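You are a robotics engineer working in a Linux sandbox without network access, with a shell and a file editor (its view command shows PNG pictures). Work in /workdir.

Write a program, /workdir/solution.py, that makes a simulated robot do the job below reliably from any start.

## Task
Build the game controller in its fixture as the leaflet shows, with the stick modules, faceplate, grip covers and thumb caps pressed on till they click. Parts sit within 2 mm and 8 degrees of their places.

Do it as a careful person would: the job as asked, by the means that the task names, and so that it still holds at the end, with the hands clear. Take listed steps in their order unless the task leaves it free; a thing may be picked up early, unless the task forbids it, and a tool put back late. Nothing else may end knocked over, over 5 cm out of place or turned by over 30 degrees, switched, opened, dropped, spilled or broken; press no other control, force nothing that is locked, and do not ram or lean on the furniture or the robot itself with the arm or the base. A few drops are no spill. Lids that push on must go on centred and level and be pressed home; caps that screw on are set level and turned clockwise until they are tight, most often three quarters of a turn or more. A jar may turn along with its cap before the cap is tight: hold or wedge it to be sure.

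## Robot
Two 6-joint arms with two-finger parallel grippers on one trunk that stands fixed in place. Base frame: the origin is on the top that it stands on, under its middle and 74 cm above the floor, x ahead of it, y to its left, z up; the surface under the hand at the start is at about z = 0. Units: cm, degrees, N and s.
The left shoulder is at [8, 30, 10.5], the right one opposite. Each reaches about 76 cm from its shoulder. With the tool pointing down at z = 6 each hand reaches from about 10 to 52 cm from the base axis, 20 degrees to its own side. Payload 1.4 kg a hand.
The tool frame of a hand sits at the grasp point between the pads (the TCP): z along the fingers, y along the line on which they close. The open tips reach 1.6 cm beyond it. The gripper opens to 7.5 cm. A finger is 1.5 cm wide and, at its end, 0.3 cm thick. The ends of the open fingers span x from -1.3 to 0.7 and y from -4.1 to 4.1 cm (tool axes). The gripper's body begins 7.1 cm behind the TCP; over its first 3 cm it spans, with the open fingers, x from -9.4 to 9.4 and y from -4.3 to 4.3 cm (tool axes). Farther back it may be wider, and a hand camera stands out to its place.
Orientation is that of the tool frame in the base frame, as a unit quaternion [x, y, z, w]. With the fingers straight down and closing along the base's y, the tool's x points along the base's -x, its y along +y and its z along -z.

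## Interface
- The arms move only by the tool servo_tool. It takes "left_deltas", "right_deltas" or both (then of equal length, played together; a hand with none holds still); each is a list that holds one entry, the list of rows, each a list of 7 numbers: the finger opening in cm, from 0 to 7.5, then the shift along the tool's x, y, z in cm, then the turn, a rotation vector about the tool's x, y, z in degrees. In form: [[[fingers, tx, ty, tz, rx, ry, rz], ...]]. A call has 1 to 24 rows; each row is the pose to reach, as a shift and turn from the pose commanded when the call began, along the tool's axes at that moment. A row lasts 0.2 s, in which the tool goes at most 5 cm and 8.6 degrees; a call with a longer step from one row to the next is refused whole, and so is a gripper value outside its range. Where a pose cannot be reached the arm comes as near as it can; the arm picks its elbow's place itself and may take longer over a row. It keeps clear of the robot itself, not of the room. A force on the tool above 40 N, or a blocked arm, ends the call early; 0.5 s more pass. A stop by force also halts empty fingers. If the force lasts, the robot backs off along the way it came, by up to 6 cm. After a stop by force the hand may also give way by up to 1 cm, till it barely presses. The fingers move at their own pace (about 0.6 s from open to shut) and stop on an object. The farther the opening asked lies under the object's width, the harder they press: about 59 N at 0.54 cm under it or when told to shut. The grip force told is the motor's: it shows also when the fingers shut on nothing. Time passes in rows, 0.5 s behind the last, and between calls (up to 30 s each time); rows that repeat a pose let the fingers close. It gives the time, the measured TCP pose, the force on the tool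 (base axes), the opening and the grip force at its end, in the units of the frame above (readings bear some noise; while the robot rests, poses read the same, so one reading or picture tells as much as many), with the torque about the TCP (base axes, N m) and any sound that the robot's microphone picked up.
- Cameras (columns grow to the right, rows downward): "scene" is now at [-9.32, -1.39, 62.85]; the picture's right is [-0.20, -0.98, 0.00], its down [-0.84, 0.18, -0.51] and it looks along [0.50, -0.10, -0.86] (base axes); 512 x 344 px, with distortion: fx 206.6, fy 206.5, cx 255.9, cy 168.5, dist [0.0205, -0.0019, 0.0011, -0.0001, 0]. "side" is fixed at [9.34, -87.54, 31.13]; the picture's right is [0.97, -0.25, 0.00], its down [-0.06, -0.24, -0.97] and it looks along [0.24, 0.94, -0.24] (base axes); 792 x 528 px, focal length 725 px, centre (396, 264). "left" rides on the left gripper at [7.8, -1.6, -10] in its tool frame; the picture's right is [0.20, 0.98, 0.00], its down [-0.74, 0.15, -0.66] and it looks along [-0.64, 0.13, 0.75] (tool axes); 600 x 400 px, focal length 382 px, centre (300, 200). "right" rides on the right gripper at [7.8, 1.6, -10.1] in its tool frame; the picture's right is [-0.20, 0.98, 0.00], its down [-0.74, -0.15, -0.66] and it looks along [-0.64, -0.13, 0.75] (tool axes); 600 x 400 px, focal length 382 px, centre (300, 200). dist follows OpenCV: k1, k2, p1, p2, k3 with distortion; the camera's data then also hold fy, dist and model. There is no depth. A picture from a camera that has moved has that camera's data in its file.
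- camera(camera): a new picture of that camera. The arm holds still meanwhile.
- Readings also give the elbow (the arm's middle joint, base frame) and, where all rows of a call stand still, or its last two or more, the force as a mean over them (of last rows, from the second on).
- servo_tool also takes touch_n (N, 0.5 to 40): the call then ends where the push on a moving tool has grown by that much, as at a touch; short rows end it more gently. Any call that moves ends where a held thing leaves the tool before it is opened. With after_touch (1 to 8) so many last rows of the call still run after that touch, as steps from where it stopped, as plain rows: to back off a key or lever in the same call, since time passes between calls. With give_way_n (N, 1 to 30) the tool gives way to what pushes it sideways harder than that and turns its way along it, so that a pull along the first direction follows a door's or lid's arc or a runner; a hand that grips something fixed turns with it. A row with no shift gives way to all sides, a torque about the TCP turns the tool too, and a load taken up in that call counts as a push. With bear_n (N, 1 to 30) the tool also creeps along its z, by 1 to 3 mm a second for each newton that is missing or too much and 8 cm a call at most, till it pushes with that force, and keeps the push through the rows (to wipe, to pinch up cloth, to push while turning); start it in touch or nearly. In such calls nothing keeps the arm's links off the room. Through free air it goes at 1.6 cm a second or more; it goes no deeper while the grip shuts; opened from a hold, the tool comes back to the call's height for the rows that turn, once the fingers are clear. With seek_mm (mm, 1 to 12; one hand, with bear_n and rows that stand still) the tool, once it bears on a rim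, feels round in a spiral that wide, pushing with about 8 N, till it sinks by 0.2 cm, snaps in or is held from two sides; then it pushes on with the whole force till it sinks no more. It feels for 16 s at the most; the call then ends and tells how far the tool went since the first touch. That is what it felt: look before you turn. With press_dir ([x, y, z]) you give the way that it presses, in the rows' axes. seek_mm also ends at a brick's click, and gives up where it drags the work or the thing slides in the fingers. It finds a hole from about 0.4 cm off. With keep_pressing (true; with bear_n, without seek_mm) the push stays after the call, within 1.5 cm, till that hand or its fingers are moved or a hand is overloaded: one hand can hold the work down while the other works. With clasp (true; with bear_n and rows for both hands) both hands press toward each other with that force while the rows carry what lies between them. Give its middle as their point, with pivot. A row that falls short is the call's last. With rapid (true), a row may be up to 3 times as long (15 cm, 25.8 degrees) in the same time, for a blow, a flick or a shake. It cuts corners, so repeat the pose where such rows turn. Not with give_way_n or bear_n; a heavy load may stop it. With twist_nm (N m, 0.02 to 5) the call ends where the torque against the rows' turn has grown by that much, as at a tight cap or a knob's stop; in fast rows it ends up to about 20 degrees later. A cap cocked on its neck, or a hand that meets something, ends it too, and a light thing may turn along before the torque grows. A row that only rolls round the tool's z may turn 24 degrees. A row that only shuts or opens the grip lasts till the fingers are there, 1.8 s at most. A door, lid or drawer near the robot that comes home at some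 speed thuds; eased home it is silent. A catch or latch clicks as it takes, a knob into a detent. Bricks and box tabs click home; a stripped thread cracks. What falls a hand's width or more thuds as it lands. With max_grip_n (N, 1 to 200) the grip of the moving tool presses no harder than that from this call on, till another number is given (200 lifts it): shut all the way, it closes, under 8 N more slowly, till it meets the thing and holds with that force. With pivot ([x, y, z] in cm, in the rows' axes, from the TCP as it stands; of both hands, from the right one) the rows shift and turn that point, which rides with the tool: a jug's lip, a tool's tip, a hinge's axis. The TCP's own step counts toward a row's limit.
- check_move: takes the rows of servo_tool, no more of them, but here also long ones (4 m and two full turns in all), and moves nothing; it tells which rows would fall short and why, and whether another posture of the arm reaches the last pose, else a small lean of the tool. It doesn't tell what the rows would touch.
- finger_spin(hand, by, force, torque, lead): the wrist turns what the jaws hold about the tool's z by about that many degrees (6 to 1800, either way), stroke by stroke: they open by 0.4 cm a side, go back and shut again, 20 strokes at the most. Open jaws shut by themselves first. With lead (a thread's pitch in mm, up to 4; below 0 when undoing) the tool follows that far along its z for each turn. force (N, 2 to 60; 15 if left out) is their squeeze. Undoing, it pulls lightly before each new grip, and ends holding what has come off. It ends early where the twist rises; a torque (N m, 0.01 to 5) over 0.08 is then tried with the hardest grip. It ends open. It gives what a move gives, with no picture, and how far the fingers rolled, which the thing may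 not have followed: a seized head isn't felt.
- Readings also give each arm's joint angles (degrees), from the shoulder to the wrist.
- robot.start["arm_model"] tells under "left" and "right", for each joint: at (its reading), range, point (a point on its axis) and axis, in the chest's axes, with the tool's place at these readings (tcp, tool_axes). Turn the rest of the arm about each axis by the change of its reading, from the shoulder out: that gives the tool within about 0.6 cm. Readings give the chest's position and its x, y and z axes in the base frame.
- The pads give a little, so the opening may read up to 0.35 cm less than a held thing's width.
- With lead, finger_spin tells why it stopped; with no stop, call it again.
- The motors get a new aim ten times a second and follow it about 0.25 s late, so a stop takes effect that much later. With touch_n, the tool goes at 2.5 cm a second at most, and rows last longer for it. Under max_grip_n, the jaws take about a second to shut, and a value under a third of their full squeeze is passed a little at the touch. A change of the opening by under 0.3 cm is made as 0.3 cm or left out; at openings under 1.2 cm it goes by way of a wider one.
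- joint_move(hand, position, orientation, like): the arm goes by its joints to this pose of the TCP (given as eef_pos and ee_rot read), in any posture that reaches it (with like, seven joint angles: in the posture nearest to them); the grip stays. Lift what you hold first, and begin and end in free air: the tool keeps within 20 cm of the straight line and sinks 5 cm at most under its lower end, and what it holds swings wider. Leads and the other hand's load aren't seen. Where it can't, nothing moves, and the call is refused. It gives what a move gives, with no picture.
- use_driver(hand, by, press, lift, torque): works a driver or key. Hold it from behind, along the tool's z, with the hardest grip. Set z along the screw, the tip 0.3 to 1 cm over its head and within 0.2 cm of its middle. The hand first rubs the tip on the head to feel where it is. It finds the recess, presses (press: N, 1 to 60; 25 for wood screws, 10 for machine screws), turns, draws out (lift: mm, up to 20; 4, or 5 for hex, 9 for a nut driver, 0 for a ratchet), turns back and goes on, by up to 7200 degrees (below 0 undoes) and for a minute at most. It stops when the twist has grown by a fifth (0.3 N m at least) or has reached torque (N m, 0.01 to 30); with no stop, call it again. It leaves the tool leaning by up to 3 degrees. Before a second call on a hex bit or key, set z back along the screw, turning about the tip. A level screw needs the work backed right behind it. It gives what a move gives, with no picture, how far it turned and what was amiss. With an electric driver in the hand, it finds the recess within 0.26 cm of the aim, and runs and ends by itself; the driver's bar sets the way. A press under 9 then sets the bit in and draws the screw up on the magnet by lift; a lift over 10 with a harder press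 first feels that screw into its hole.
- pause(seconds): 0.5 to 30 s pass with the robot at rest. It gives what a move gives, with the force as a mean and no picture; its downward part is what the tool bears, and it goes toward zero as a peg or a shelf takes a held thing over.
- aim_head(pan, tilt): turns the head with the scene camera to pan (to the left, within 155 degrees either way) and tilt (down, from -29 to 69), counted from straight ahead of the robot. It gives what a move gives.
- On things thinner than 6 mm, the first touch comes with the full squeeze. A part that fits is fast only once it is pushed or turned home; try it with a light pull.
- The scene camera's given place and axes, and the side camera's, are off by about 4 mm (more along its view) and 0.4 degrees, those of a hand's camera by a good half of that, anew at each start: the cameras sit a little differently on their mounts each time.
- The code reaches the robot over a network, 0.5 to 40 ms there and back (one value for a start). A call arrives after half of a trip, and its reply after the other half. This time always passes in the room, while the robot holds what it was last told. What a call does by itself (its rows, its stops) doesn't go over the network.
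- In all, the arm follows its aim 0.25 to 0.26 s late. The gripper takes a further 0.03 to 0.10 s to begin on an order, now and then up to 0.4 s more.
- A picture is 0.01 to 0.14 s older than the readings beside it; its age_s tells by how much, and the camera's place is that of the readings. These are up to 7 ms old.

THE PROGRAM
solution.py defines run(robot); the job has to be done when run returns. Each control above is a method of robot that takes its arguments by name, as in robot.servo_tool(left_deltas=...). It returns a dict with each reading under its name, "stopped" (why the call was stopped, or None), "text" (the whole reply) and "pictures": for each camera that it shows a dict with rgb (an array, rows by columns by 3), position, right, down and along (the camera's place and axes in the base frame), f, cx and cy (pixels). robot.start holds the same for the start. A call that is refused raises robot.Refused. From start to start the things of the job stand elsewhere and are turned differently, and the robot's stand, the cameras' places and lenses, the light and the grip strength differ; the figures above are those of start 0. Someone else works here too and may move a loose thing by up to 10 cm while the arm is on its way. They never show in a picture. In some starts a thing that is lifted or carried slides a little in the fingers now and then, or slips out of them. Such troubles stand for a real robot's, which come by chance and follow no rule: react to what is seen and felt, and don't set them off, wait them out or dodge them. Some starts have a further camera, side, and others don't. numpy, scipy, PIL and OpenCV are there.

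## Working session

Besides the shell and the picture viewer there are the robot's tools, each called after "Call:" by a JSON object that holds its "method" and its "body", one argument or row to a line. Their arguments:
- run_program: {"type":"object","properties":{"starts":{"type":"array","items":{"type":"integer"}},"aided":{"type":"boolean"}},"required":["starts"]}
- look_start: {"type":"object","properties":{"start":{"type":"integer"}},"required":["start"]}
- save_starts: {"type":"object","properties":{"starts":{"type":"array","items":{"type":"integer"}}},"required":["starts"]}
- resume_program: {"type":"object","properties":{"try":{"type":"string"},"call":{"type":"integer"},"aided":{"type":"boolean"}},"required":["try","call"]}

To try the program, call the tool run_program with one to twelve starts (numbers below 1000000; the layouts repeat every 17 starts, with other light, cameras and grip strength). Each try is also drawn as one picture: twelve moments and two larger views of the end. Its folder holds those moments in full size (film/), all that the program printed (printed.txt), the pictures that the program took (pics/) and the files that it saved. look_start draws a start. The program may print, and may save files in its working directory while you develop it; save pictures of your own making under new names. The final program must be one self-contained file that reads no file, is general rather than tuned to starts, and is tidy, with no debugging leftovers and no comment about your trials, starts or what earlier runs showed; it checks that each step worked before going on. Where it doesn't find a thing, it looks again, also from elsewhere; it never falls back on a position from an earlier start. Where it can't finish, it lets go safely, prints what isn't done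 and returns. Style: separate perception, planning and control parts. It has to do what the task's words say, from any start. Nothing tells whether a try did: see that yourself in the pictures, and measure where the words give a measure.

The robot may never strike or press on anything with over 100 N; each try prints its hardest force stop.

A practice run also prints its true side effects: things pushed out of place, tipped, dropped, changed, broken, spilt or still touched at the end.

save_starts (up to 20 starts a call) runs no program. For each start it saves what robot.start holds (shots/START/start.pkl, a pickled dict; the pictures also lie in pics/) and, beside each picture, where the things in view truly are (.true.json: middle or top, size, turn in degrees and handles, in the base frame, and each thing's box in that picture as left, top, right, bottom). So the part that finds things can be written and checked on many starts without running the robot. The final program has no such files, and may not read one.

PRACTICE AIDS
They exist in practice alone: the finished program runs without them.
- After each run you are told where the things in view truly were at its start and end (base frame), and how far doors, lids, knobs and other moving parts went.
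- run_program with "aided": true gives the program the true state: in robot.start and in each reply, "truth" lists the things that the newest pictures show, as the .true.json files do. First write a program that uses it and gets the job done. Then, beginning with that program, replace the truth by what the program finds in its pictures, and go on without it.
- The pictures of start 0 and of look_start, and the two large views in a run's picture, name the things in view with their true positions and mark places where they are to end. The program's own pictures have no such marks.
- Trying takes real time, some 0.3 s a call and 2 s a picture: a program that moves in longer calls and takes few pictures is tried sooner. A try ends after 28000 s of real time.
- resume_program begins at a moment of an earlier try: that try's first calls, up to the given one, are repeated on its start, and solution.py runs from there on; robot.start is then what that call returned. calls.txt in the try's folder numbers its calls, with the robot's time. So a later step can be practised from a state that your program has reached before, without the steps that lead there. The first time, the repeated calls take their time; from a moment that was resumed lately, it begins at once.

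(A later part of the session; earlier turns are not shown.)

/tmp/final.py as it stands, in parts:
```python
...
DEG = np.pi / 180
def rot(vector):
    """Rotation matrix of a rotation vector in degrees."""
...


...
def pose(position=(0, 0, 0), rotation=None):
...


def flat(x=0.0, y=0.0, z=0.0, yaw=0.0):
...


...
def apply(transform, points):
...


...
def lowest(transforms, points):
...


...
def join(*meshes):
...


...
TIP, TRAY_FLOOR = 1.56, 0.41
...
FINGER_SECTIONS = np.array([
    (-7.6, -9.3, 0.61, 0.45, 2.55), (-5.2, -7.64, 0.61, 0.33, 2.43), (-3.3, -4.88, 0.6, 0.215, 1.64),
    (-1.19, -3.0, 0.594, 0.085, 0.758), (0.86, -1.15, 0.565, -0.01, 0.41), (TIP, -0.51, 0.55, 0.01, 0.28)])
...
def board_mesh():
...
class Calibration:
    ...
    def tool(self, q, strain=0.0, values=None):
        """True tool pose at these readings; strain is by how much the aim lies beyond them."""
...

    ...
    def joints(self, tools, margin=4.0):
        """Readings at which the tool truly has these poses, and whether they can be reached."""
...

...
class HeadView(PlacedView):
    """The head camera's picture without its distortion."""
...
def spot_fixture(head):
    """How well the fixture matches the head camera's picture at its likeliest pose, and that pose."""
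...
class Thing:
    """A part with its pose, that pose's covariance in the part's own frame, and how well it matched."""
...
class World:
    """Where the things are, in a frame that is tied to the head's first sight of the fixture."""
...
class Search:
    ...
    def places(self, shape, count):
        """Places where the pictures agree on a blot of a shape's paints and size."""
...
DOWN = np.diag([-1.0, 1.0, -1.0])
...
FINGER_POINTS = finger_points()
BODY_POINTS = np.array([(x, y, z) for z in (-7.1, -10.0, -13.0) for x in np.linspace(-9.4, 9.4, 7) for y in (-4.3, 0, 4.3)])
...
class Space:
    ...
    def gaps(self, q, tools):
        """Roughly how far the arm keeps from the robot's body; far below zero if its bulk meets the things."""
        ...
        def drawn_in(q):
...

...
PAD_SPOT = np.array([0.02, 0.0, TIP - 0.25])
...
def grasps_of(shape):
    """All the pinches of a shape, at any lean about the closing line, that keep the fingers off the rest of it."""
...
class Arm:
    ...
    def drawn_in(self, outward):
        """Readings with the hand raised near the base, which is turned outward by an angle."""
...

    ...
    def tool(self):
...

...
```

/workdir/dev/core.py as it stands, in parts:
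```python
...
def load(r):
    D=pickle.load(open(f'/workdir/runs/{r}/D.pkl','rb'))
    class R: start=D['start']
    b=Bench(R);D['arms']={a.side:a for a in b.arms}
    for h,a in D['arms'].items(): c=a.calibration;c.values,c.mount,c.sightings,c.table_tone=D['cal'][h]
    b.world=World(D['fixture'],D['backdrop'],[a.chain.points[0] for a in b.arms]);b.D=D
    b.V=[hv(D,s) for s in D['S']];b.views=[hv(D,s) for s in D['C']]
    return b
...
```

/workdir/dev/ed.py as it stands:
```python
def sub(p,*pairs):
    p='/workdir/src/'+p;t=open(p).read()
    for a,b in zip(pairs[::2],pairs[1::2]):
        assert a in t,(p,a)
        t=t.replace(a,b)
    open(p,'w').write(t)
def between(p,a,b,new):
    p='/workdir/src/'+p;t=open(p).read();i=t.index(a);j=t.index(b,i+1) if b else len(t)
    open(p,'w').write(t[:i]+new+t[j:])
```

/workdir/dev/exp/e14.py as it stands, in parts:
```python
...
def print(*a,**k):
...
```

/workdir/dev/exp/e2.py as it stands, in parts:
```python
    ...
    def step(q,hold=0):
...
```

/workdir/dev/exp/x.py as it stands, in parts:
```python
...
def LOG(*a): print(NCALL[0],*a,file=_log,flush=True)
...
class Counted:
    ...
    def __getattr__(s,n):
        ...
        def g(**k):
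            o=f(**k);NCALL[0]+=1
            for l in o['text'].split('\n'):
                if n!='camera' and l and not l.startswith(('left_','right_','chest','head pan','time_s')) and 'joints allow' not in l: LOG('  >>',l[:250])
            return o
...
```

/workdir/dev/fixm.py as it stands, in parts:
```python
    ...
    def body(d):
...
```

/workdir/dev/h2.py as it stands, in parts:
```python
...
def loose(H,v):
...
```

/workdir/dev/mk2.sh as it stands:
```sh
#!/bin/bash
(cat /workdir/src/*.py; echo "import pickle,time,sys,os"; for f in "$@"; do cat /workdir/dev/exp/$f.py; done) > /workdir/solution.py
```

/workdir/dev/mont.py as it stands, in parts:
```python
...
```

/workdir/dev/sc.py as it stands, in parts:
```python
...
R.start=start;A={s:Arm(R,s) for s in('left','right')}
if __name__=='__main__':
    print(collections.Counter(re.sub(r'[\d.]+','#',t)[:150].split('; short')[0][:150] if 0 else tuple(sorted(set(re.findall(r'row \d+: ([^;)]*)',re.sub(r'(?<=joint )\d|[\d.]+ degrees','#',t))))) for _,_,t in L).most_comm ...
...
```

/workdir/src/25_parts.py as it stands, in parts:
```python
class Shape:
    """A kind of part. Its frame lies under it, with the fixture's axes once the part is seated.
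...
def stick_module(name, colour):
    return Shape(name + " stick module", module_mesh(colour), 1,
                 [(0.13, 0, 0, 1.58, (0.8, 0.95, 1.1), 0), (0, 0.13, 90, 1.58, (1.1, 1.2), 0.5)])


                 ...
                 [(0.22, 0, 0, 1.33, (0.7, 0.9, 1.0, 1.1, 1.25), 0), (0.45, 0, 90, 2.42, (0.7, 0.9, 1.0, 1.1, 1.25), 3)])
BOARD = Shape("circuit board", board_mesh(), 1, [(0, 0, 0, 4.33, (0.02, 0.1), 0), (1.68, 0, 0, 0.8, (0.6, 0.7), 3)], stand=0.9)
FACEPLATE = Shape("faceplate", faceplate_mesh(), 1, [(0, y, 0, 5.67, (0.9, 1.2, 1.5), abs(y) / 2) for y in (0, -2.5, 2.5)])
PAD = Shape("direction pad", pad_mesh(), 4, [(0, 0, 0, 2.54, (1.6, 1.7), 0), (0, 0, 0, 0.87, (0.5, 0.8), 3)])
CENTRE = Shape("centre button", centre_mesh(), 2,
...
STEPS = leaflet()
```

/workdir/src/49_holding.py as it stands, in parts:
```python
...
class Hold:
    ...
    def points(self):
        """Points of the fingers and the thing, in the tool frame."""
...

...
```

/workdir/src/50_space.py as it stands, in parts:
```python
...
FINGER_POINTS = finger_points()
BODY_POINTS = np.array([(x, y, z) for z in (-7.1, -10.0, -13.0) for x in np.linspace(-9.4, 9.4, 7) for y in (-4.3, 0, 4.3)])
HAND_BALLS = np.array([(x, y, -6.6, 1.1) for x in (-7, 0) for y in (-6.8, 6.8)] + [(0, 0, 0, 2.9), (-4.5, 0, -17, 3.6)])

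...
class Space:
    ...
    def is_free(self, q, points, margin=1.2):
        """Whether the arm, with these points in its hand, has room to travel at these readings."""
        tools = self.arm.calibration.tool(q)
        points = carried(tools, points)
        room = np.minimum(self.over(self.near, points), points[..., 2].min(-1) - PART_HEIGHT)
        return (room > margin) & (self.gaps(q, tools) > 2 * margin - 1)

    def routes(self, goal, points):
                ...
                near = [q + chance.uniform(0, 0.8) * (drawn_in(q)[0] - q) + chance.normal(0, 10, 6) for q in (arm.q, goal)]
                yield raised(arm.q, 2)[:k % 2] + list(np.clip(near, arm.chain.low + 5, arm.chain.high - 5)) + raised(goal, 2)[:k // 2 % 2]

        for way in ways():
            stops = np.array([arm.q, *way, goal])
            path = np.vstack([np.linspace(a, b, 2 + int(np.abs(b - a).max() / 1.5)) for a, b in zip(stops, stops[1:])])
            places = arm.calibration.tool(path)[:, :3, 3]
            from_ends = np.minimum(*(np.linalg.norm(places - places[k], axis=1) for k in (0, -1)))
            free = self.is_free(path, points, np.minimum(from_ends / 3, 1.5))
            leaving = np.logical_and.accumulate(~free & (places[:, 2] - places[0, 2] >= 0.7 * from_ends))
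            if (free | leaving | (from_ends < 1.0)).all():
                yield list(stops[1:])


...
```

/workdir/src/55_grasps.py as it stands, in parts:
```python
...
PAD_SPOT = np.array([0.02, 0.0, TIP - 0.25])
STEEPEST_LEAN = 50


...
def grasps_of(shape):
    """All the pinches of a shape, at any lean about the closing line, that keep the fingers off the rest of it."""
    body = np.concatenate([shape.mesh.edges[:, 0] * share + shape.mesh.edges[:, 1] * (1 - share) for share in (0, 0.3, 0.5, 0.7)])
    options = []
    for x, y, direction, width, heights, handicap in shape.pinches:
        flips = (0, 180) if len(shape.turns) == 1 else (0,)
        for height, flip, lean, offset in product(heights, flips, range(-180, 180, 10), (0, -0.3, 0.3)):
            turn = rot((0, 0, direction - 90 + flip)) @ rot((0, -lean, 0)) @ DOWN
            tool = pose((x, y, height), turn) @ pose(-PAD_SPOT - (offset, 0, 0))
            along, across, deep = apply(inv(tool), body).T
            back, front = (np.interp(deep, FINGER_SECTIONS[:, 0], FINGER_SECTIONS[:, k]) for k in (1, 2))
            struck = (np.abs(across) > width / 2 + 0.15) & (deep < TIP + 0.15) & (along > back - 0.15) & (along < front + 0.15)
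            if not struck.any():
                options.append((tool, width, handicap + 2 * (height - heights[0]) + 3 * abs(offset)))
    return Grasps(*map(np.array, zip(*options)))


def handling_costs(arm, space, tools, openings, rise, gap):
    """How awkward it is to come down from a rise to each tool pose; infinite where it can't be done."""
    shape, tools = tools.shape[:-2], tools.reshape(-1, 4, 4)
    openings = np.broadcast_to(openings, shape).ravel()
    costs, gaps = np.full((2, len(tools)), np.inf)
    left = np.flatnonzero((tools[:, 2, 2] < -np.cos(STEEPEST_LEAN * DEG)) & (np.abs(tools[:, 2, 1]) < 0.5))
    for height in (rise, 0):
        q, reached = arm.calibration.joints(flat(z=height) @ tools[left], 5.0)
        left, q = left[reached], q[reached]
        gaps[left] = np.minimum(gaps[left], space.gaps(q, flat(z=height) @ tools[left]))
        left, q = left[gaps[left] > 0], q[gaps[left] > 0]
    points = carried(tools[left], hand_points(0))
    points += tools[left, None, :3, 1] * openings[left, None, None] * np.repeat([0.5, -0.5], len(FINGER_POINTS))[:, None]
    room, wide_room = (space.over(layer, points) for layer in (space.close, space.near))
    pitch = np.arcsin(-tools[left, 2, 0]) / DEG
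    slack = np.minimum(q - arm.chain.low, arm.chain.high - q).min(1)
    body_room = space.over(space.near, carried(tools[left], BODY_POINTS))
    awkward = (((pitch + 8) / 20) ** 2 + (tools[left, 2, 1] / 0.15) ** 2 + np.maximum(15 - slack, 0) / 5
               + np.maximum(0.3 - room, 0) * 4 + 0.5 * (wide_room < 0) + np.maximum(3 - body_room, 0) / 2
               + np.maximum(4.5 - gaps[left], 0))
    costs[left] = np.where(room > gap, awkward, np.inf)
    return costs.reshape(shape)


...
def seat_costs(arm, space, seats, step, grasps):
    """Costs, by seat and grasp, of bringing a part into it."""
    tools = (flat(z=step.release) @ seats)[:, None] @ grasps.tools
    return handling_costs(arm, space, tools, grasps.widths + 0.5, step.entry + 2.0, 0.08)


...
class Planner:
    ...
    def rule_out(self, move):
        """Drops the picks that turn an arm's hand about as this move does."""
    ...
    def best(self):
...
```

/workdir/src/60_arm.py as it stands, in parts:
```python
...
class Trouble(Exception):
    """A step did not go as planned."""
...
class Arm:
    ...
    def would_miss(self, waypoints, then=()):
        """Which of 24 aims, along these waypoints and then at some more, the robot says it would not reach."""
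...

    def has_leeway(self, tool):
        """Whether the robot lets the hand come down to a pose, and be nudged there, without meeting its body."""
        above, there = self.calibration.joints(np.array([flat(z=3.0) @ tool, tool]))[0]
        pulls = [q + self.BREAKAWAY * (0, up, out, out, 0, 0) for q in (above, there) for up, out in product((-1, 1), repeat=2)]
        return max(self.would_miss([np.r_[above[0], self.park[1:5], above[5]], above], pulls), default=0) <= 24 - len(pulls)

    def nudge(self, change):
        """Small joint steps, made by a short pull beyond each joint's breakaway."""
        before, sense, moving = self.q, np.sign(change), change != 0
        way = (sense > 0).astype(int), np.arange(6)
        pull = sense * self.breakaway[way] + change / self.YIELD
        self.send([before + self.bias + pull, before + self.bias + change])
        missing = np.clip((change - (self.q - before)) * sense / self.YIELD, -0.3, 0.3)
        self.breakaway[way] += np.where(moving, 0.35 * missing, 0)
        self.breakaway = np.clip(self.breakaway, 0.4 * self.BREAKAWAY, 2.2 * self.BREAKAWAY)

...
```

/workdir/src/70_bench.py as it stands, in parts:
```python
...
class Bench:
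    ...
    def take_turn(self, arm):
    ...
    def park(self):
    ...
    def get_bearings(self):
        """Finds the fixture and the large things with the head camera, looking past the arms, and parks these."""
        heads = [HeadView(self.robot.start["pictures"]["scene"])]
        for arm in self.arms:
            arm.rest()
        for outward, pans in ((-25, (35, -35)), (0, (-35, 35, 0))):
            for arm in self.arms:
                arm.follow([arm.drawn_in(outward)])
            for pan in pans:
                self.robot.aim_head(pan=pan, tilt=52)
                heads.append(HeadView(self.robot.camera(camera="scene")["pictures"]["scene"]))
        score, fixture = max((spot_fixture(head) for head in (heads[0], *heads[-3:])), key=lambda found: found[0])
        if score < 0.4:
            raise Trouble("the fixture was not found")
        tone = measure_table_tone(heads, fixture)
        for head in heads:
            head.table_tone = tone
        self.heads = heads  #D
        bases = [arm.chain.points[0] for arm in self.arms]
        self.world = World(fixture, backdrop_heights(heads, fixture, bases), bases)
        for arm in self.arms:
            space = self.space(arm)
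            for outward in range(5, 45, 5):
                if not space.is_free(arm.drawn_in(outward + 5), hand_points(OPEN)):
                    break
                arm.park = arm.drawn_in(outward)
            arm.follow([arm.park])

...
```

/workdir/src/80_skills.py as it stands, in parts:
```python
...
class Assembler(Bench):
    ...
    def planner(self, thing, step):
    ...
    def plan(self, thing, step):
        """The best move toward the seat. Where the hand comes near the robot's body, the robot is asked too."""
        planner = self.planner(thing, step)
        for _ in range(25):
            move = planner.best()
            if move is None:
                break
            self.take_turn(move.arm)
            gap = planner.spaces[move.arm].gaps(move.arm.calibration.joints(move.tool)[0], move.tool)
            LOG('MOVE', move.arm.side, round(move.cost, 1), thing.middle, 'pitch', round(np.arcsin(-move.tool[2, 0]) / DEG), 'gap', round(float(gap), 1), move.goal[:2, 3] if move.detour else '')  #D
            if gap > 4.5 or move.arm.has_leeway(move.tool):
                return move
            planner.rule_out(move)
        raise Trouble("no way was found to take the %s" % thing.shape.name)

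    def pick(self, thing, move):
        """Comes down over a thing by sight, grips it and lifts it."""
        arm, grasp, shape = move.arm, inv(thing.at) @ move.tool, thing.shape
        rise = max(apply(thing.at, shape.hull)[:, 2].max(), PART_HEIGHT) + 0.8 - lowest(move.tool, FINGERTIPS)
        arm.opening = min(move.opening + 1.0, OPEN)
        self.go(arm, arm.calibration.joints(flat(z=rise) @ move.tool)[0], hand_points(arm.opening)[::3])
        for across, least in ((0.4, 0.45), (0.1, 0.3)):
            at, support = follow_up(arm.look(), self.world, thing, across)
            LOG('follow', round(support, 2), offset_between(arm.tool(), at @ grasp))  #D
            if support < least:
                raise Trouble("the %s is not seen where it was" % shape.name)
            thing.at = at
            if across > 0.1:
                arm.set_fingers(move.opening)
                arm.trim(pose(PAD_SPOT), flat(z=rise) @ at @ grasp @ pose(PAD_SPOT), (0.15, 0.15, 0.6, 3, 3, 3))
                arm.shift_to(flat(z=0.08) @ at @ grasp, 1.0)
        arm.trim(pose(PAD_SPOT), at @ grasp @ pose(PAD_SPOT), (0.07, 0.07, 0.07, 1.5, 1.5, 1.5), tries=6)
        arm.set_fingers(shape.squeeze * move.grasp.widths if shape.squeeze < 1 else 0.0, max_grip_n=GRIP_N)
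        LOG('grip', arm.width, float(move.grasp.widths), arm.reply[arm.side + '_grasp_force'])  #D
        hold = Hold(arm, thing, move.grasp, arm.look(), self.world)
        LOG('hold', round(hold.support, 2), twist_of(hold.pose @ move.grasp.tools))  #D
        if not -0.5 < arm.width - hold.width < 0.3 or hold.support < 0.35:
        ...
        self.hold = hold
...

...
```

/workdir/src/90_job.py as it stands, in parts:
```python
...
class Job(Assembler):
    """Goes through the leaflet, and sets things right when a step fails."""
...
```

```bash
cd /workdir/dev; cat > p6.py <<'EOF'
from core import *
G=grasps_of(BOARD)
for k in np.flatnonzero(G.widths<1): print(apply(G.tools[k],PAD_SPOT),G.tools[k][:3,2])
f=glob.glob('/workdir/shots/1/**/*scene*.true.json',recursive=True);d=json.load(open(f[0]));print(str(d)[:600])
EOF
python3 p6.py | cut -c1-700 | head -30; ls /workdir/runs/024_start35 | head -5; ls /workdir/runs/024_start35/pics | tail -5
```

```text
{'time_s': 0.0, 'things': [{'name': 'battery pack', 'centre': [31.5, 25.4, 0.5], 'size': [4.6, 3.0, 0.9], 'yaw': -9.0, 'tilt': 0, 'foot_top_z': [0.0, 0.9], 'box': [145, 142, 158, 156]}, {'name': 'main circuit board', 'centre': [41.6, 7.2, 1.8], 'size': [14.4, 4.4, 1.0], 'yaw': -90.0, 'tilt': 0, 'foot_top_z': [1.3, 2.3], 'box': [185, 105, 229, 122]}, {'name': 'rumble motor', 'centre': [43.3, 24.6, 0.7], 'size': [1.6, 2.1, 1.5], 'yaw': -119.0, 'tilt': 0, 'foot_top_z': [0.0, 1.5], 'box': [152, 114, 159, 121]}, {'name': 'shoulder button', 'centre': [29.4, -27.0, 0.8], 'size': [2.4, 1.3, 1.6], 'yaw
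D.pkl
calls.txt
film
film.png
fit_0172.jpg
709_left.png
714_left.json
714_left.png
717_left.json
717_left.png
```

```bash
cd /workdir/dev; cat > /tmp/t.py <<'EOF'
import json,glob
for s in range(17):
    T={}
    for f in glob.glob(f'/workdir/shots/{s}/**/*.true.json',recursive=True):
        for t in json.load(open(f))['things']: T[(t['name'],tuple(t.get('centre',())))]=t
    print(s,len(T),[(t['name'][:12],t['centre'],t.get('yaw')) for t in T.values() if any(k in t['name'] for k in('board','fixture','shell'))])
print(sorted({k[0] for k in T}))
EOF
python3 /tmp/t.py; python3 - <<'EOF'
import pickle,glob,numpy as np
for r in sorted(glob.glob('/workdir/runs/02*/state0.pkl')):
    D=pickle.load(open(r,'rb'));f=D['fixture'];print(r.split('/')[3],f[:3,3].round(1),np.degrees(np.arctan2(f[1,0],f[0,0])).round(1),[t[:2,3].round(1) for t in D['trays']])
EOF
```

```text
0 16 [('main circuit', [41.6, 17.2, 1.8], -90.0)]
1 16 [('main circuit', [41.6, 7.2, 1.8], -90.0)]
2 16 [('main circuit', [41.6, 7.2, 1.8], -90.0)]
3 16 [('main circuit', [41.6, 37.2, 1.8], -90.0)]
4 16 [('main circuit', [41.6, 37.2, 1.8], -90.0)]
5 16 [('main circuit', [44.8, 6.1, 1.8], -92.0)]
6 16 [('main circuit', [42.5, 28.5, 1.8], -85.0)]
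7 16 [('main circuit', [41.6, 7.2, 1.8], -90.0)]
8 16 [('main circuit', [36.6, 32.2, 1.8], -90.0)]
9 16 [('main circuit', [42.4, 25.4, 1.8], -97.0)]
10 16 [('main circuit', [41.6, 17.2, 1.8], -90.0)]
11 16 [('main circuit', [41.6, 27.2, 1.8], -90.0)]
12 16 [('main circuit', [41.6, 17.2, 1.8], -90.0)]
13 16 [('main circuit', [41.6, 27.2, 1.8], -90.0)]
14 16 [('main circuit', [41.6, 17.2, 1.8], -90.0)]
15 16 [('main circuit', [43.6, 46.1, 1.8], -94.0)]
16 16 [('main circuit', [41.0, 11.9, 1.8], -91.0)]
['battery pack', 'blue face button', 'centre button', 'direction pad', 'green face button', 'left grip cover', 'main circuit board', 'orange stick module', 'orange thumb cap', 'red face button', 'rumble motor', 'shoulder button', 'white faceplate', 'yellow face button']
022_start20 [31.2 14.2  0. ] 0.0 [array([32.9, -8.8]), array([34.3, 37.1])]
022_start21 [31.2 13.8  0. ] 0.0 [array([34.1, 36.9]), array([35.5, -8.2])]
024_start35 [ 31.2 -15.8   0. ] 0.0 [array([34.2,  7.6]), array([ 34.2, -39. ])]
024_start39 [ 31.2 -16.2   0. ] 0.0 [array([ 41.3, -41.3]), array([37.4,  6.4])]
```

```bash
cd /workdir/dev; cat > /tmp/e.py <<'EOF'
from ed import *
sub('55_grasps.py','''            back, front = (np.interp(deep, FINGER_SECTIONS[:, 0], FINGER_SECTIONS[:, k]) for k in (1, 2))
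            struck = (np.abs(across) > width / 2 + 0.15) & (deep < TIP + 0.15) & (along > back - 0.15) & (along < front + 0.15)
''','''            back, front, outer = (np.interp(deep, FINGER_SECTIONS[:, 0], FINGER_SECTIONS[:, k]) for k in (1, 2, 4))
            beside = np.abs(across) - width / 2
            struck = (beside > 0.15) & (beside < outer + 0.8) & (deep < TIP + 0.15) & (along > back - 0.15) & (along < front + 0.15)
''','''    """Costs, by seat and grasp, of bringing a part into it."""
    tools = (flat(z=step.release) @ seats)[:, None] @ grasps.tools
    return handling_costs(arm, space, tools, grasps.widths + 0.5, step.entry + 2.0, 0.08)
''','''    """Costs, by seat and grasp, of bringing a part into it, or at least into what guides it."""
    def down_to(height):
        return handling_costs(arm, space, (flat(z=height) @ seats)[:, None] @ grasps.tools, grasps.widths + 0.5, step.entry + 2.0, 0.08)

    if step.pushes or step.entry - 0.3 < step.release:
        return down_to(step.release)
    return np.minimum(down_to(step.release), down_to(step.entry - 0.3) + 2.0)
''')
sub('25_parts.py','''BOARD = Shape("circuit board", board_mesh(), 1, [(0, 0, 0, 4.33, (0.02, 0.1), 0), (1.68, 0, 0, 0.8, (0.6, 0.7), 3)], stand=0.9)
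''','''BOARD = Shape("circuit board", board_mesh(), 1,
              [(0, y, 0, 4.33, (0.02, 0.1), abs(y) / 2) for y in (0, -1.6, 1.6)] + [(1.68, 0, 0, 0.8, (0.65, 0.75), 3)], stand=0.9)
''')
EOF
PYTHONPATH=. python3 /tmp/e.py; cat > pl.py <<'EOF'
from core import *
D=pickle.load(open('/workdir/runs/024_start35/state0.pkl','rb'))
FY={}
for s in map(int,sys.argv[1:]):
    st=pickle.load(open(f'/workdir/shots/{s}/start.pkl','rb'))
    class R: start=st
    b=Job(R)
    for a in b.arms: a.park=a.drawn_in(30)
    fx=spot_fixture(HeadView(st['pictures']['scene']))[1]
    w=b.world=World(fx,0*D['backdrop'],[a.chain.points[0] for a in b.arms])
    T={}
    for f in glob.glob(f'/workdir/shots/{s}/**/*.true.json',recursive=True):
        for t in json.load(open(f))['things']: T[(t['name'],tuple(t.get('centre',())))]=t
    sh={x.shape.name:x.shape for x in STEPS}
    for t in T.values():
        S=sh[t['name'].replace('main ','').replace('white ','')];c=(S.mesh.points.min(0)+S.mesh.points.max(0))/2
        w.loose.append(Thing(S,flat(*t['centre'][:2],t['foot_top_z'][0],t['yaw']+90)@flat(*-c[:2])))
    o=[];t0=time.time()
    for k,x in enumerate(STEPS):
        th=next((t for t in w.loose if t.shape is x.shape),None)
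        if th:
            m=b.planner(th,x).best();w.loose.remove(th)
            o.append(f'{k}:NONE' if m is None else f"{k}:{m.arm.side[0]}{'D'*m.detour}{m.cost:.0f}")
        w.seated.append(Thing(x.shape,fx@x.seat))
    print(s,round(fx[1,3]),' '.join(o),round(time.time()-t0),flush=True)
EOF
(python3 pl.py 0 1 2 3 4 5 6 7 8 > /tmp/a.txt 2>&1 & python3 pl.py 9 10 11 12 13 14 15 16 > /tmp/b.txt 2>&1; wait); cat /tmp/a.txt /tmp/b.txt
```

```text
0 -6 0:l4 1:l4 2:r3 3:l6 4:lD8 5:l4 6:r6 8:lD5 10:r0 11:r2 12:r1 13:r2 14:r2 15:r2 16:r1 17:l0 5
1 -16 0:l4 1:lD6 2:l6 3:r6 4:r1 5:r8 6:lD4 8:l3 10:r0 11:r1 12:r1 13:r2 14:r2 15:r3 16:r0 17:r0 3
2 -16 0:r2 1:lD6 2:r3 3:r5 4:r9 5:r8 6:NONE 8:l3 10:r0 11:r1 12:r1 13:r2 14:r2 15:r2 16:r2 17:r0 3
3 14 0:l4 1:l4 2:l3 3:l1 4:l2 5:l2 6:l1 7:l4 8:l3 10:l0 11:l1 13:l1 14:r2 15:r9 16:l2 17:l0 2
4 14 0:l5 1:l4 2:l3 3:l3 4:l2 5:l2 6:l0 8:l1 10:l5 11:l1 12:r2 13:r2 14:r2 15:l2 16:rD4 17:l0 3
5 -16 0:l4 1:r2 2:r3 3:l6 4:r6 5:l10 6:r1 8:r1 10:r2 11:r1 12:r1 13:r2 14:r2 15:r2 16:r0 17:r0 3
6 3 0:l7 1:r4 2:l3 3:l3 4:l7 5:l2 6:lD5 7:l1 8:l1 10:r2 12:r1 13:l2 14:r3 15:r4 16:r5 17:r1 3
7 -17 0:rD6 1:lD6 2:l7 3:r4 4:lD5 5:r8 6:r0 8:lD8 10:r0 11:r1 12:r1 13:r2 14:r2 15:r10 16:r0 17:r0 5
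8 9 0:l2 1:l6 2:lD8 3:l4 4:l2 5:l2 6:NONE 8:l1 10:r2 11:l1 12:r2 13:r2 14:r7 15:l2 16:l0 17:l0 3
9 4 0:l5 1:l2 2:l4 3:l4 4:lD7 5:l2 6:l1 8:l1 10:r2 11:r1 12:r3 13:l1 14:r2 15:r4 16:l2 17:r1 4
10 -6 0:l2 1:l7 2:l4 3:l3 4:r3 5:l4 6:lD8 7:r1 8:l6 10:r0 11:r1 12:r2 13:r2 14:r2 15:r2 17:l0 3
11 4 0:lD10 1:l5 2:l3 3:l5 4:lD6 5:l2 6:l1 8:l9 10:r7 11:l1 12:r1 13:r2 14:r6 15:r4 16:l0 17:r1 4
12 -7 0:l2 1:lD7 2:l5 3:l4 4:lD6 5:l4 6:l2 8:r7 10:r0 11:r1 12:r1 13:r2 14:r2 15:r2 16:r2 17:l0 3
13 4 0:l2 1:l2 2:l4 3:l2 4:lD6 5:l2 6:l1 7:lD5 10:r2 11:r1 12:l2 14:r2 15:r4 16:r5 17:l0 18:r0 4
14 -6 0:l2 1:lD6 2:r3 3:l6 4:l6 5:l4 6:r1 8:r6 10:r3 11:r1 12:r1 13:r2 14:r2 15:r2 16:r4 17:l0 3
15 24 0:l6 1:l2 2:l3 3:l1 4:l1 5:l2 6:l0 8:l1 10:l2 11:NONE 12:l2 13:l1 14:l2 15:l2 16:l0 17:l1 3
16 -11 0:l6 1:r4 2:l8 3:r7 4:lD5 5:l8 6:r1 8:lD5 10:r0 11:r1 12:r1 13:r2 14:r2 15:rD13 16:l12 17:r1 4
```

```bash
cd /workdir/dev; cat > /tmp/t.py <<'EOF'
import json,glob
for s,n in ((2,'stick'),(8,'stick'),(15,'yellow'),(16,'centre'),(16,'pad'),(7,'centre'),(3,'centre')):
    T={}
    for f in glob.glob(f'/workdir/shots/{s}/**/*.true.json',recursive=True):
        for t in json.load(open(f))['things']: T[(t['name'],tuple(t.get('centre',())))]=t
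    for t in T.values():
        if n in t['name']:
            print(s,t['name'],t['centre'],t['yaw'],t['tilt'],[(u['name'],u['centre']) for u in T.values() if u is not t and (u['centre'][0]-t['centre'][0])**2+(u['centre'][1]-t['centre'][1])**2<40])
EOF
python3 /tmp/t.py; python3 - <<'EOF'
import cv2,numpy as np,glob
o=[cv2.resize(cv2.imread(glob.glob(f'/workdir/shots/{s}/**/*scene.png',recursive=True)[0]),None,fx=1.4,fy=1.4) for s in (2,8,15,16)]
cv2.imwrite('/workdir/dev/v/s.png',np.vstack([np.hstack(o[:2]),np.hstack(o[2:])]))
EOF
```

```text
2 orange stick module [62.1, -1.1, 1.1] 152.0 0 []
8 orange stick module [12.8, 26.1, 1.1] -9.0 0 []
15 yellow face button [39.1, 20.9, 0.9] -97.0 0 []
16 centre button [17.3, -26.6, 0.8] -148.0 0 [('direction pad', [12.6, -23.2, 1.0]), ('orange thumb cap', [18.5, -23.2, 0.9])]
16 direction pad [12.6, -23.2, 1.0] -130.0 0 [('centre button', [17.3, -26.6, 0.8]), ('orange thumb cap', [18.5, -23.2, 0.9])]
7 centre button [16.6, -29.6, 0.8] 73.0 0 []
3 centre button [25.1, -22.3, 0.8] 1.0 0 []
```

View /workdir/dev/v/s.png

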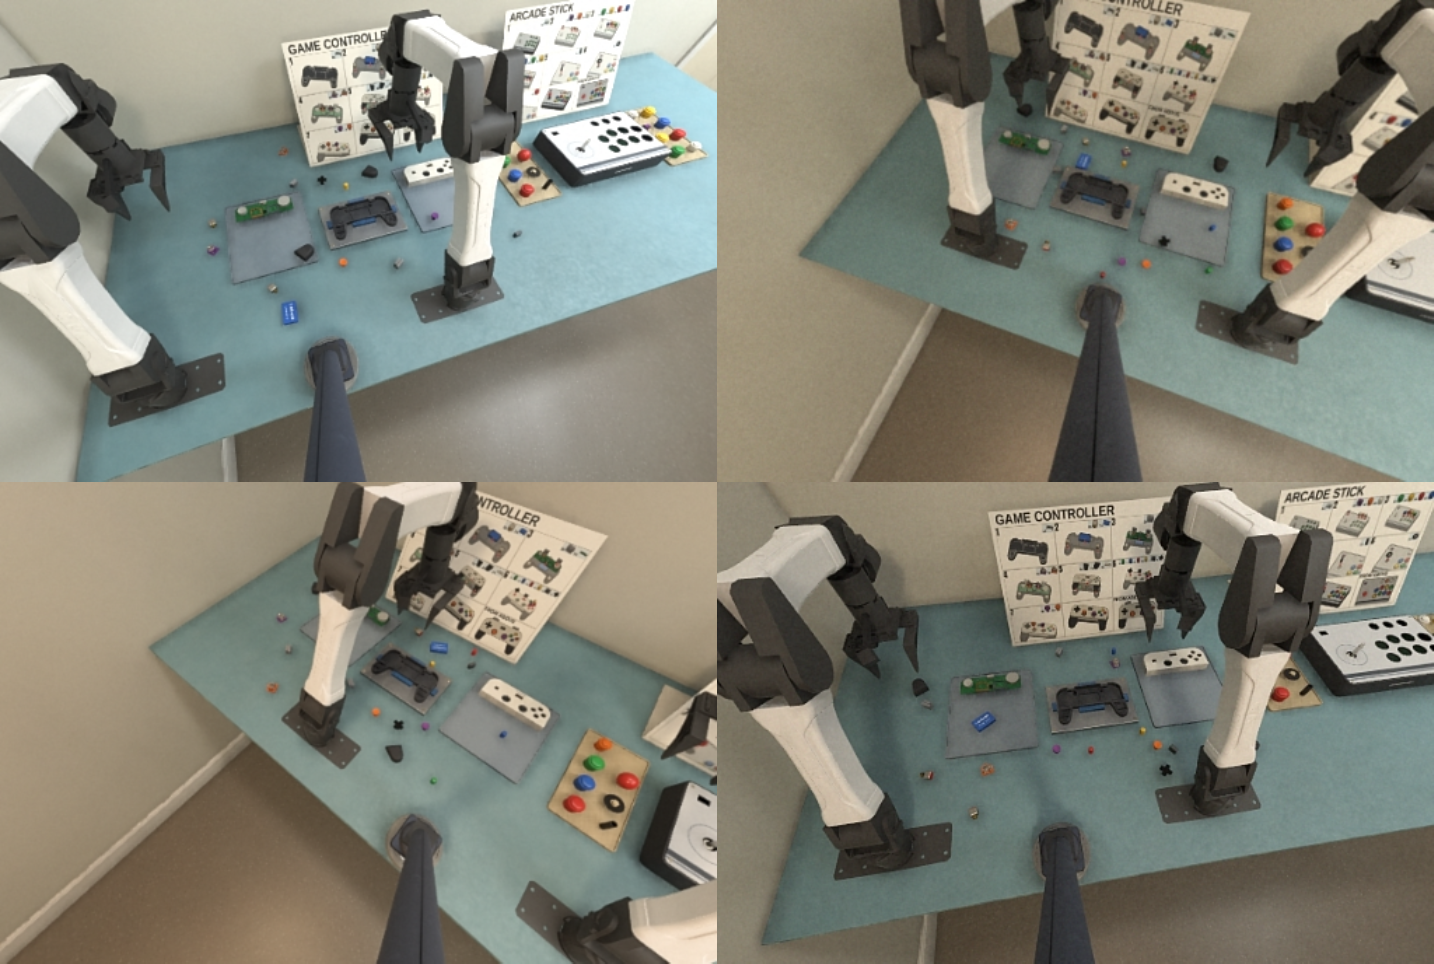

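```bash
cd /workdir/dev; cat > pl2.py <<'EOF'
from core import *
D=pickle.load(open('/workdir/runs/024_start35/state0.pkl','rb'))
def setup(s,k):
    st=pickle.load(open(f'/workdir/shots/{s}/start.pkl','rb'))
    class R: start=st
    b=Job(R)
    for a in b.arms: a.park=a.drawn_in(30)
    fx=spot_fixture(HeadView(st['pictures']['scene']))[1]
    w=b.world=World(fx,0*D['backdrop'],[a.chain.points[0] for a in b.arms])
    T={}
    for f in glob.glob(f'/workdir/shots/{s}/**/*.true.json',recursive=True):
        for t in json.load(open(f))['things']: T[(t['name'],tuple(t.get('centre',())))]=t
    sh={x.shape.name:x.shape for x in STEPS}
    for t in T.values():
        S=sh[t['name'].replace('main ','').replace('white ','')];c=(S.mesh.points.min(0)+S.mesh.points.max(0))/2
        w.loose.append(Thing(S,flat(*t['centre'][:2],t['foot_top_z'][0],t['yaw']+90)@flat(*-c[:2])))
    for x in STEPS[:k]:
        th=next((t for t in w.loose if t.shape is x.shape),None)
        if th: w.loose.remove(th)
        w.seated.append(Thing(x.shape,fx@x.seat))
    return b,next(t for t in w.loose if t.shape is STEPS[k].shape)
if __name__=='__main__':
  for s,k in ((2,6),(8,6),(15,11)):
    b,th=setup(s,k);p=b.planner(th,STEPS[k]);print(s,b.world.fixture[:3,3],th.middle)
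    for a in b.arms:
        tools=(p.places[:,None]@p.grasps.tools).reshape(-1,4,4);tools=tools[(tools[:,2,2]<-.5)&(np.abs(tools[:,2,1])<.5)]
        q,r=a.calibration.joints(tools,5.);q3,r3=a.calibration.joints(flat(z=3)@tools,5.);g=p.spaces[a].gaps(q,tools)
        print(' ',a.side,a.chain.points[0],'picks',np.isfinite(p.picks[a][0]).sum(),'seat',np.isfinite(p.seatings[a]).sum(),'reach',r.sum(),(r&r3).sum(),'leans',np.unique(np.round(np.arccos(-tools[r&r3,2,2])/DEG)),'gap',g[r&r3].max(initial=-99))
EOF
python3 pl2.py
```

```text
2 [ 30.25 -15.75   0.  ] [62.161 -1.173  0.598]
  left [ 5.99 30.01  6.4 ] picks 0 seat 17 reach 9 9 leans [50. 60.] gap -60.0
  right [  5.99 -29.99   6.4 ] picks 0 seat 84 reach 0 0 leans [] gap -99.0
8 [27.25  8.75  0.  ] [12.718 26.149  0.598]
  left [ 6.   29.99  6.4 ] picks 0 seat 65 reach 75 69 leans [ 0. 10. 20. 30. 40. 50.] gap 0.13536824632925848
  right [  6.   -30.01   6.4 ] picks 0 seat 29 reach 0 0 leans [] gap -99.0
15 [32.25 23.75  0.  ] [39.1  20.9   0.82]
  left [ 6.01 29.98  6.41] picks 0 seat 914 reach 1840 1792 leans [ 0. 10. 20. 30. 40. 50. 60.] gap 19.83130887785835
  right [  6.01 -30.02   6.41] picks 0 seat 59 reach 219 210 leans [40. 50. 60.] gap 8.889549283357782
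```

```bash
cd /workdir/dev; cat > pl3.py <<'EOF'
from pl2 import *
b,th=setup(2,6);a=b.arms[1];c=a.chain
print(c.points,c.tool[:3,3],c.low,c.high,a.calibration.mount[:3,3])
for lean in range(0,75,5):
    r=np.arange(0,80,.2);T=np.array([pose((6+x,-30,1.5),rot((0,-lean,0))@DOWN)@pose(-PAD_SPOT) for x in r])
    q,ok=a.calibration.joints(T,5.);q3,ok3=a.calibration.joints(flat(z=3)@T,5.);k=np.flatnonzero(ok&ok3)
    T2=T@flat(yaw=180)
    print(lean,T[0,:3,0],r[k[[0,-1]]],q[k[-1]].round(),'body',lowest(T[0],BODY_POINTS).round(1),'finger',lowest(T[0],FINGER_POINTS[FINGER_POINTS[:,2]<-1]).round(1),lowest(T2[0],FINGER_POINTS[FINGER_POINTS[:,2]<-1]).round(1),'cam',apply(T[0],a.calibration.mount[:3,3])[2].round(1),apply(T2[0],a.calibration.mount[:3,3])[2].round(1))
EOF
python3 pl3.py; python3 - <<'EOF'
import cv2,numpy as np,glob
o=[cv2.imread(f) for s in (0,2) for f in glob.glob(f'/workdir/shots/{s}/**/*side.png',recursive=True)]
print(len(o))
cv2.imwrite('/workdir/dev/v/s.png',cv2.resize(cv2.imread('/workdir/start0/pics/000_side.png'),None,fx=1.7,fy=1.7))
EOF
```

```text
[[  5.99  -29.99    6.4  ]
 [  7.99  -29.985  10.49 ]
 [ 19.29  -29.992  34.35 ]
 [ 44.421 -29.995  36.5  ]
 [ 48.321 -29.995  29.07 ]
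 [ 44.351 -29.993  25.57 ]] [ 39.862 -29.994  12.498] [-148.  -88.    2.  -88.    2. -118.] [173. 118. 175.  88. 178. 118.] [  7.621   1.627 -10.199]
0 [-1.  0.  0.] [ 2.  43.2] [-0. 50. 54. 75. 90. -0.] body 9.9 finger 4.0 4.0 cam 13.0 13.0
5 [-0.996  0.    -0.087] [ 2.4 46.4] [-0. 54. 47. 74. 90. -0.] body 9.1 finger 4.0 3.7 cam 12.3 13.6
10 [-0.985  0.    -0.174] [ 3.  48.8] [-0. 54. 45. 69. 90. -0.] body 8.2 finger 3.9 3.5 cam 11.5 14.2
15 [-0.966  0.    -0.259] [ 3.4 51. ] [-0. 54. 46. 64. 90. -0.] body 7.2 finger 3.8 3.2 cam 10.6 14.6
20 [-0.94   0.    -0.342] [ 3.8 53.4] [-0. 55. 45. 59. 90. -0.] body 6.2 finger 3.7 2.8 cam 9.7 14.9
25 [-0.906  0.    -0.423] [ 4.4 55.8] [-0. 55. 45. 53. 90. -0.] body 5.2 finger 3.5 2.5 cam 8.7 15.2
30 [-0.866  0.    -0.5  ] [ 7.  58.2] [-0. 56. 45. 48. 90. -0.] body 4.1 finger 3.4 2.2 cam 7.7 15.3
35 [-0.819  0.    -0.574] [ 9.4 60.6] [-0. 58. 44. 42. 90. -0.] body 3.0 finger 3.2 1.8 cam 6.6 15.3
40 [-0.766  0.    -0.643] [11.8 63. ] [-0. 59. 43. 36. 90. -0.] body 1.9 finger 3.1 1.5 cam 5.4 15.2
45 [-0.707  0.    -0.707] [14.2 65.2] [-0. 61. 44. 29. 90. -0.] body 0.8 finger 2.9 0.7 cam 4.3 15.0
50 [-0.643  0.    -0.766] [16.6 67.4] [-0. 63. 43. 23. 90. -0.] body -0.3 finger 2.7 -0.2 cam 3.1 14.8
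55 [-0.574  0.    -0.819] [25.8 69.4] [-0. 65. 42. 16. 90. -0.] body -1.4 finger 2.5 -1.0 cam 1.9 14.4
60 [-0.5    0.    -0.866] [29.4 71.4] [-0. 68. 40. 10. 90. -0.] body -2.4 finger 2.3 -2.1 cam 0.7 13.9
65 [-0.423  0.    -0.906] [32.2 73. ] [-0. 70. 40.  3. 90. -0.] body -3.4 finger 2.0 -3.1 cam -0.5 13.3
70 [-0.342  0.    -0.94 ] [34.4 74.6] [-0. 73. 38. -3. 90. -0.] body -4.4 finger 1.8 -4.2 cam -1.7 12.6
2
```

View /workdir/dev/v/s.png

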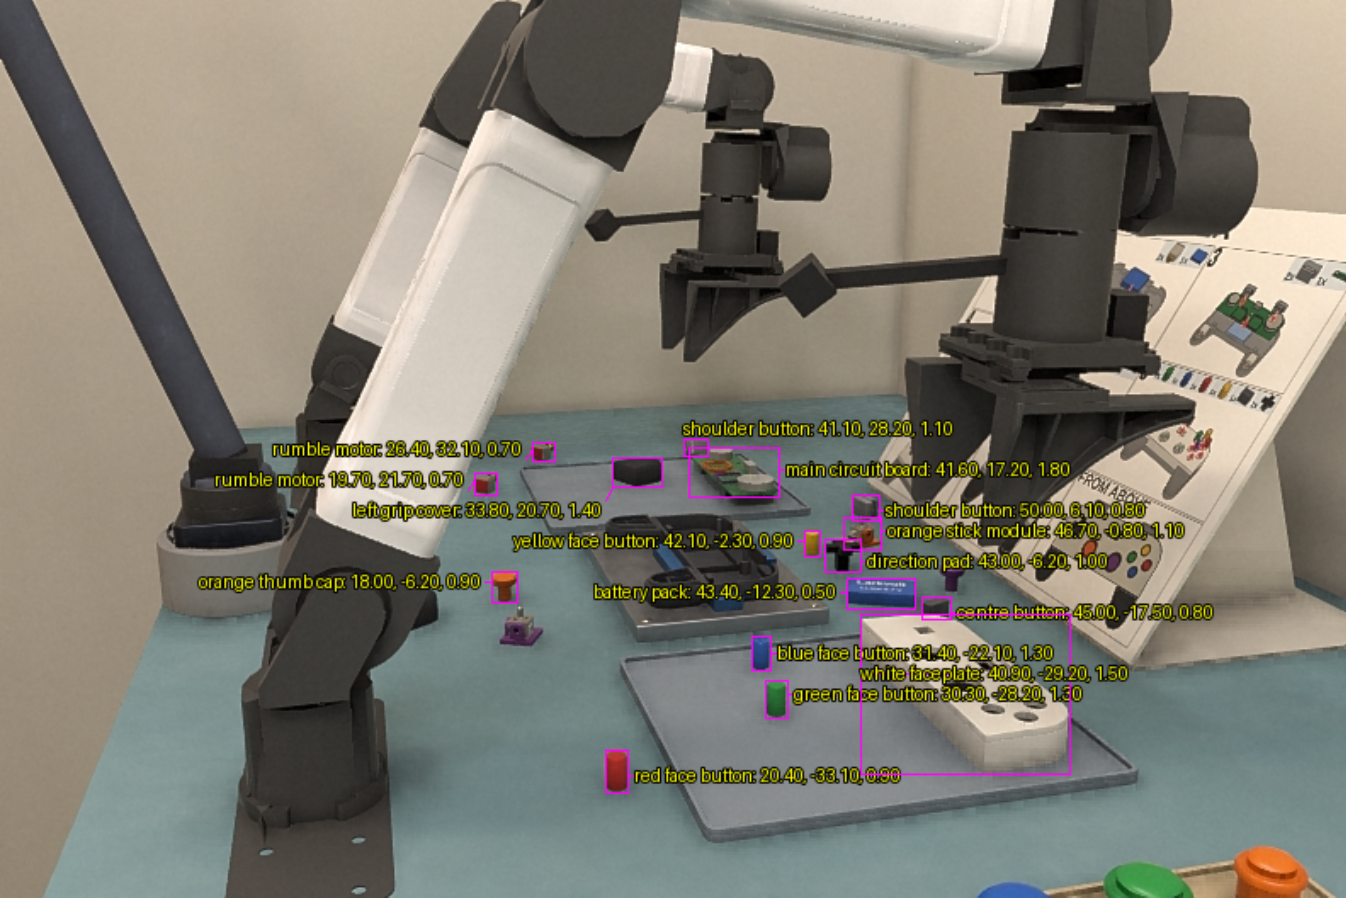

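```bash
cd /workdir/dev; cat > /tmp/e.py <<'EOF'
from ed import *
sub('50_space.py','''BODY_POINTS = np.array([(x, y, z) for z in (-7.1, -10.0, -13.0) for x in np.linspace(-9.4, 9.4, 7) for y in (-4.3, 0, 4.3)])
''','''BODY_POINTS = np.array([(x, y, z) for z in (-7.1, -10.0, -13.0) for x in np.linspace(-9.4, 4.6, 6) for y in (-4.3, 0, 4.3)]
                       + [(x, y, z) for x, z in ((7.8, -8.5), (9.4, -10.0), (7.8, -11.6)) for y in (-3.0, 0, 3.0)])
''','''        return (room > margin) & (self.gaps(q, tools) > 2 * margin - 1)
''','''        return (room > margin) & (self.gaps(q, tools) > 2.5 * margin - 2)
''','''            free = self.is_free(path, points, np.minimum(from_ends / 3, 1.5))
''','''            free = self.is_free(path, points, np.minimum(from_ends / 4, 1.5))
''')
sub('55_grasps.py','''STEEPEST_LEAN = 50
''','''STEEPEST_LEAN = 53
LEANS = (*range(-180, 180, 10), -45, -35, 35, 45)
''','''product(heights, flips, range(-180, 180, 10), (0, -0.3, 0.3))''','''product(heights, flips, LEANS, (0, -0.3, 0.3))''',
'''        left, q = left[gaps[left] > 0], q[gaps[left] > 0]
''','''        left, q = left[gaps[left] > -1], q[gaps[left] > -1]
''')
sub('25_parts.py','''[(0.13, 0, 0, 1.58, (0.8, 0.95, 1.1), 0), (0, 0.13, 90, 1.58, (1.1, 1.2), 0.5)])
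''','''[(0.13, 0, 0, 1.58, (0.8, 0.95, 1.1), 0), (0, 0.13, 90, 1.58, (1.1, 1.2, 1.35), 0.5)]
                 + [(0, 0, direction, 0.39, (1.9, 2.1), 12) for direction in range(0, 180, 30)])
''')
between('60_arm.py','    def has_leeway(','    def nudge(','''    def hindrance(self, tool):
        """How many of eight nudges the robot would cut short at a pose, to keep the hand off its body. Infinite if it can't get there."""
        above, there = self.calibration.joints(np.array([flat(z=3.0) @ tool, tool]))[0]
        pulls = [q + self.BREAKAWAY * (0, up, out, out, 0, 0) for q in (above, there) for up, out in product((-1, 1), repeat=2)]
        missed = self.would_miss([np.r_[above[0], self.park[1:5], above[5]], above], [above, there] + pulls)
        return np.inf if {15, 16} & set(missed) else sum(row > 16 for row in missed)

''')
between('80_skills.py','''        planner = self.planner(thing, step)
        for _ in range(25):''','    def pick(','''        planner, options = self.planner(thing, step), []
        for _ in range(25):
            move = planner.best()
            if move is None:
                break
            self.take_turn(move.arm)
            gap = planner.spaces[move.arm].gaps(move.arm.calibration.joints(move.tool)[0], move.tool)
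            hindrance = 0 if gap > 4.5 else move.arm.hindrance(move.tool)
            LOG('MOVE', move.arm.side, round(move.cost, 1), thing.middle, 'pitch', round(np.arcsin(-move.tool[2, 0]) / DEG), 'w', move.grasp.widths, 'gap', round(float(gap), 1), hindrance, move.goal[:2, 3] if move.detour else '')  #D
            options.append((move.cost + 4 * hindrance, move))
            if hindrance == 0:
                break
            planner.rule_out(move)
        cost, move = min(options, key=lambda option: option[0], default=(np.inf, None))
        if np.isinf(cost):
            raise Trouble("no way was found to take the %s" % thing.shape.name)
        return move

''')
EOF
PYTHONPATH=. python3 /tmp/e.py; (python3 pl.py 1 2 8 > /tmp/a.txt 2>&1 & python3 pl.py 5 16 0 > /tmp/b.txt 2>&1; wait); cat /tmp/a.txt /tmp/b.txt
```

```text
1 -16 0:l4 1:lD6 2:l6 3:r6 4:r1 5:r8 6:l5 8:l3 10:r0 11:r1 12:r1 13:r2 14:r2 15:r3 16:r0 17:r0 5
2 -16 0:r2 1:lD6 2:r3 3:r5 4:r9 5:r8 6:lD16 8:l3 10:r0 11:r1 12:r1 13:r2 14:r2 15:r2 16:r2 17:r0 5
8 9 0:l2 1:l6 2:lD8 3:l4 4:l2 5:l2 6:lD12 8:l1 10:r2 11:l1 12:r2 13:r2 14:r7 15:l2 16:l0 17:l0 5
5 -16 0:l4 1:r2 2:r3 3:l6 4:r6 5:l10 6:r1 8:r1 10:r2 11:r1 12:r1 13:r2 14:r2 15:r2 16:r0 17:r0 5
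16 -11 0:l6 1:r4 2:l8 3:r7 4:lD5 5:l8 6:r1 8:lD5 10:r0 11:r1 12:r1 13:r2 14:r2 15:r10 16:rD11 17:r1 6
0 -6 0:l4 1:l4 2:r3 3:l6 4:lD8 5:l4 6:r3 8:lD5 10:r0 11:r2 12:r1 13:r2 14:r2 15:r2 16:r1 17:l0 5
```

```bash
cd /workdir/dev; sed -i "s/and 'joints allow' not in l/and 'joints allow' not in l and 'every row is in' not in l/" exp/x.py; ./mk2.sh x e14
```

```text
(no output)
```

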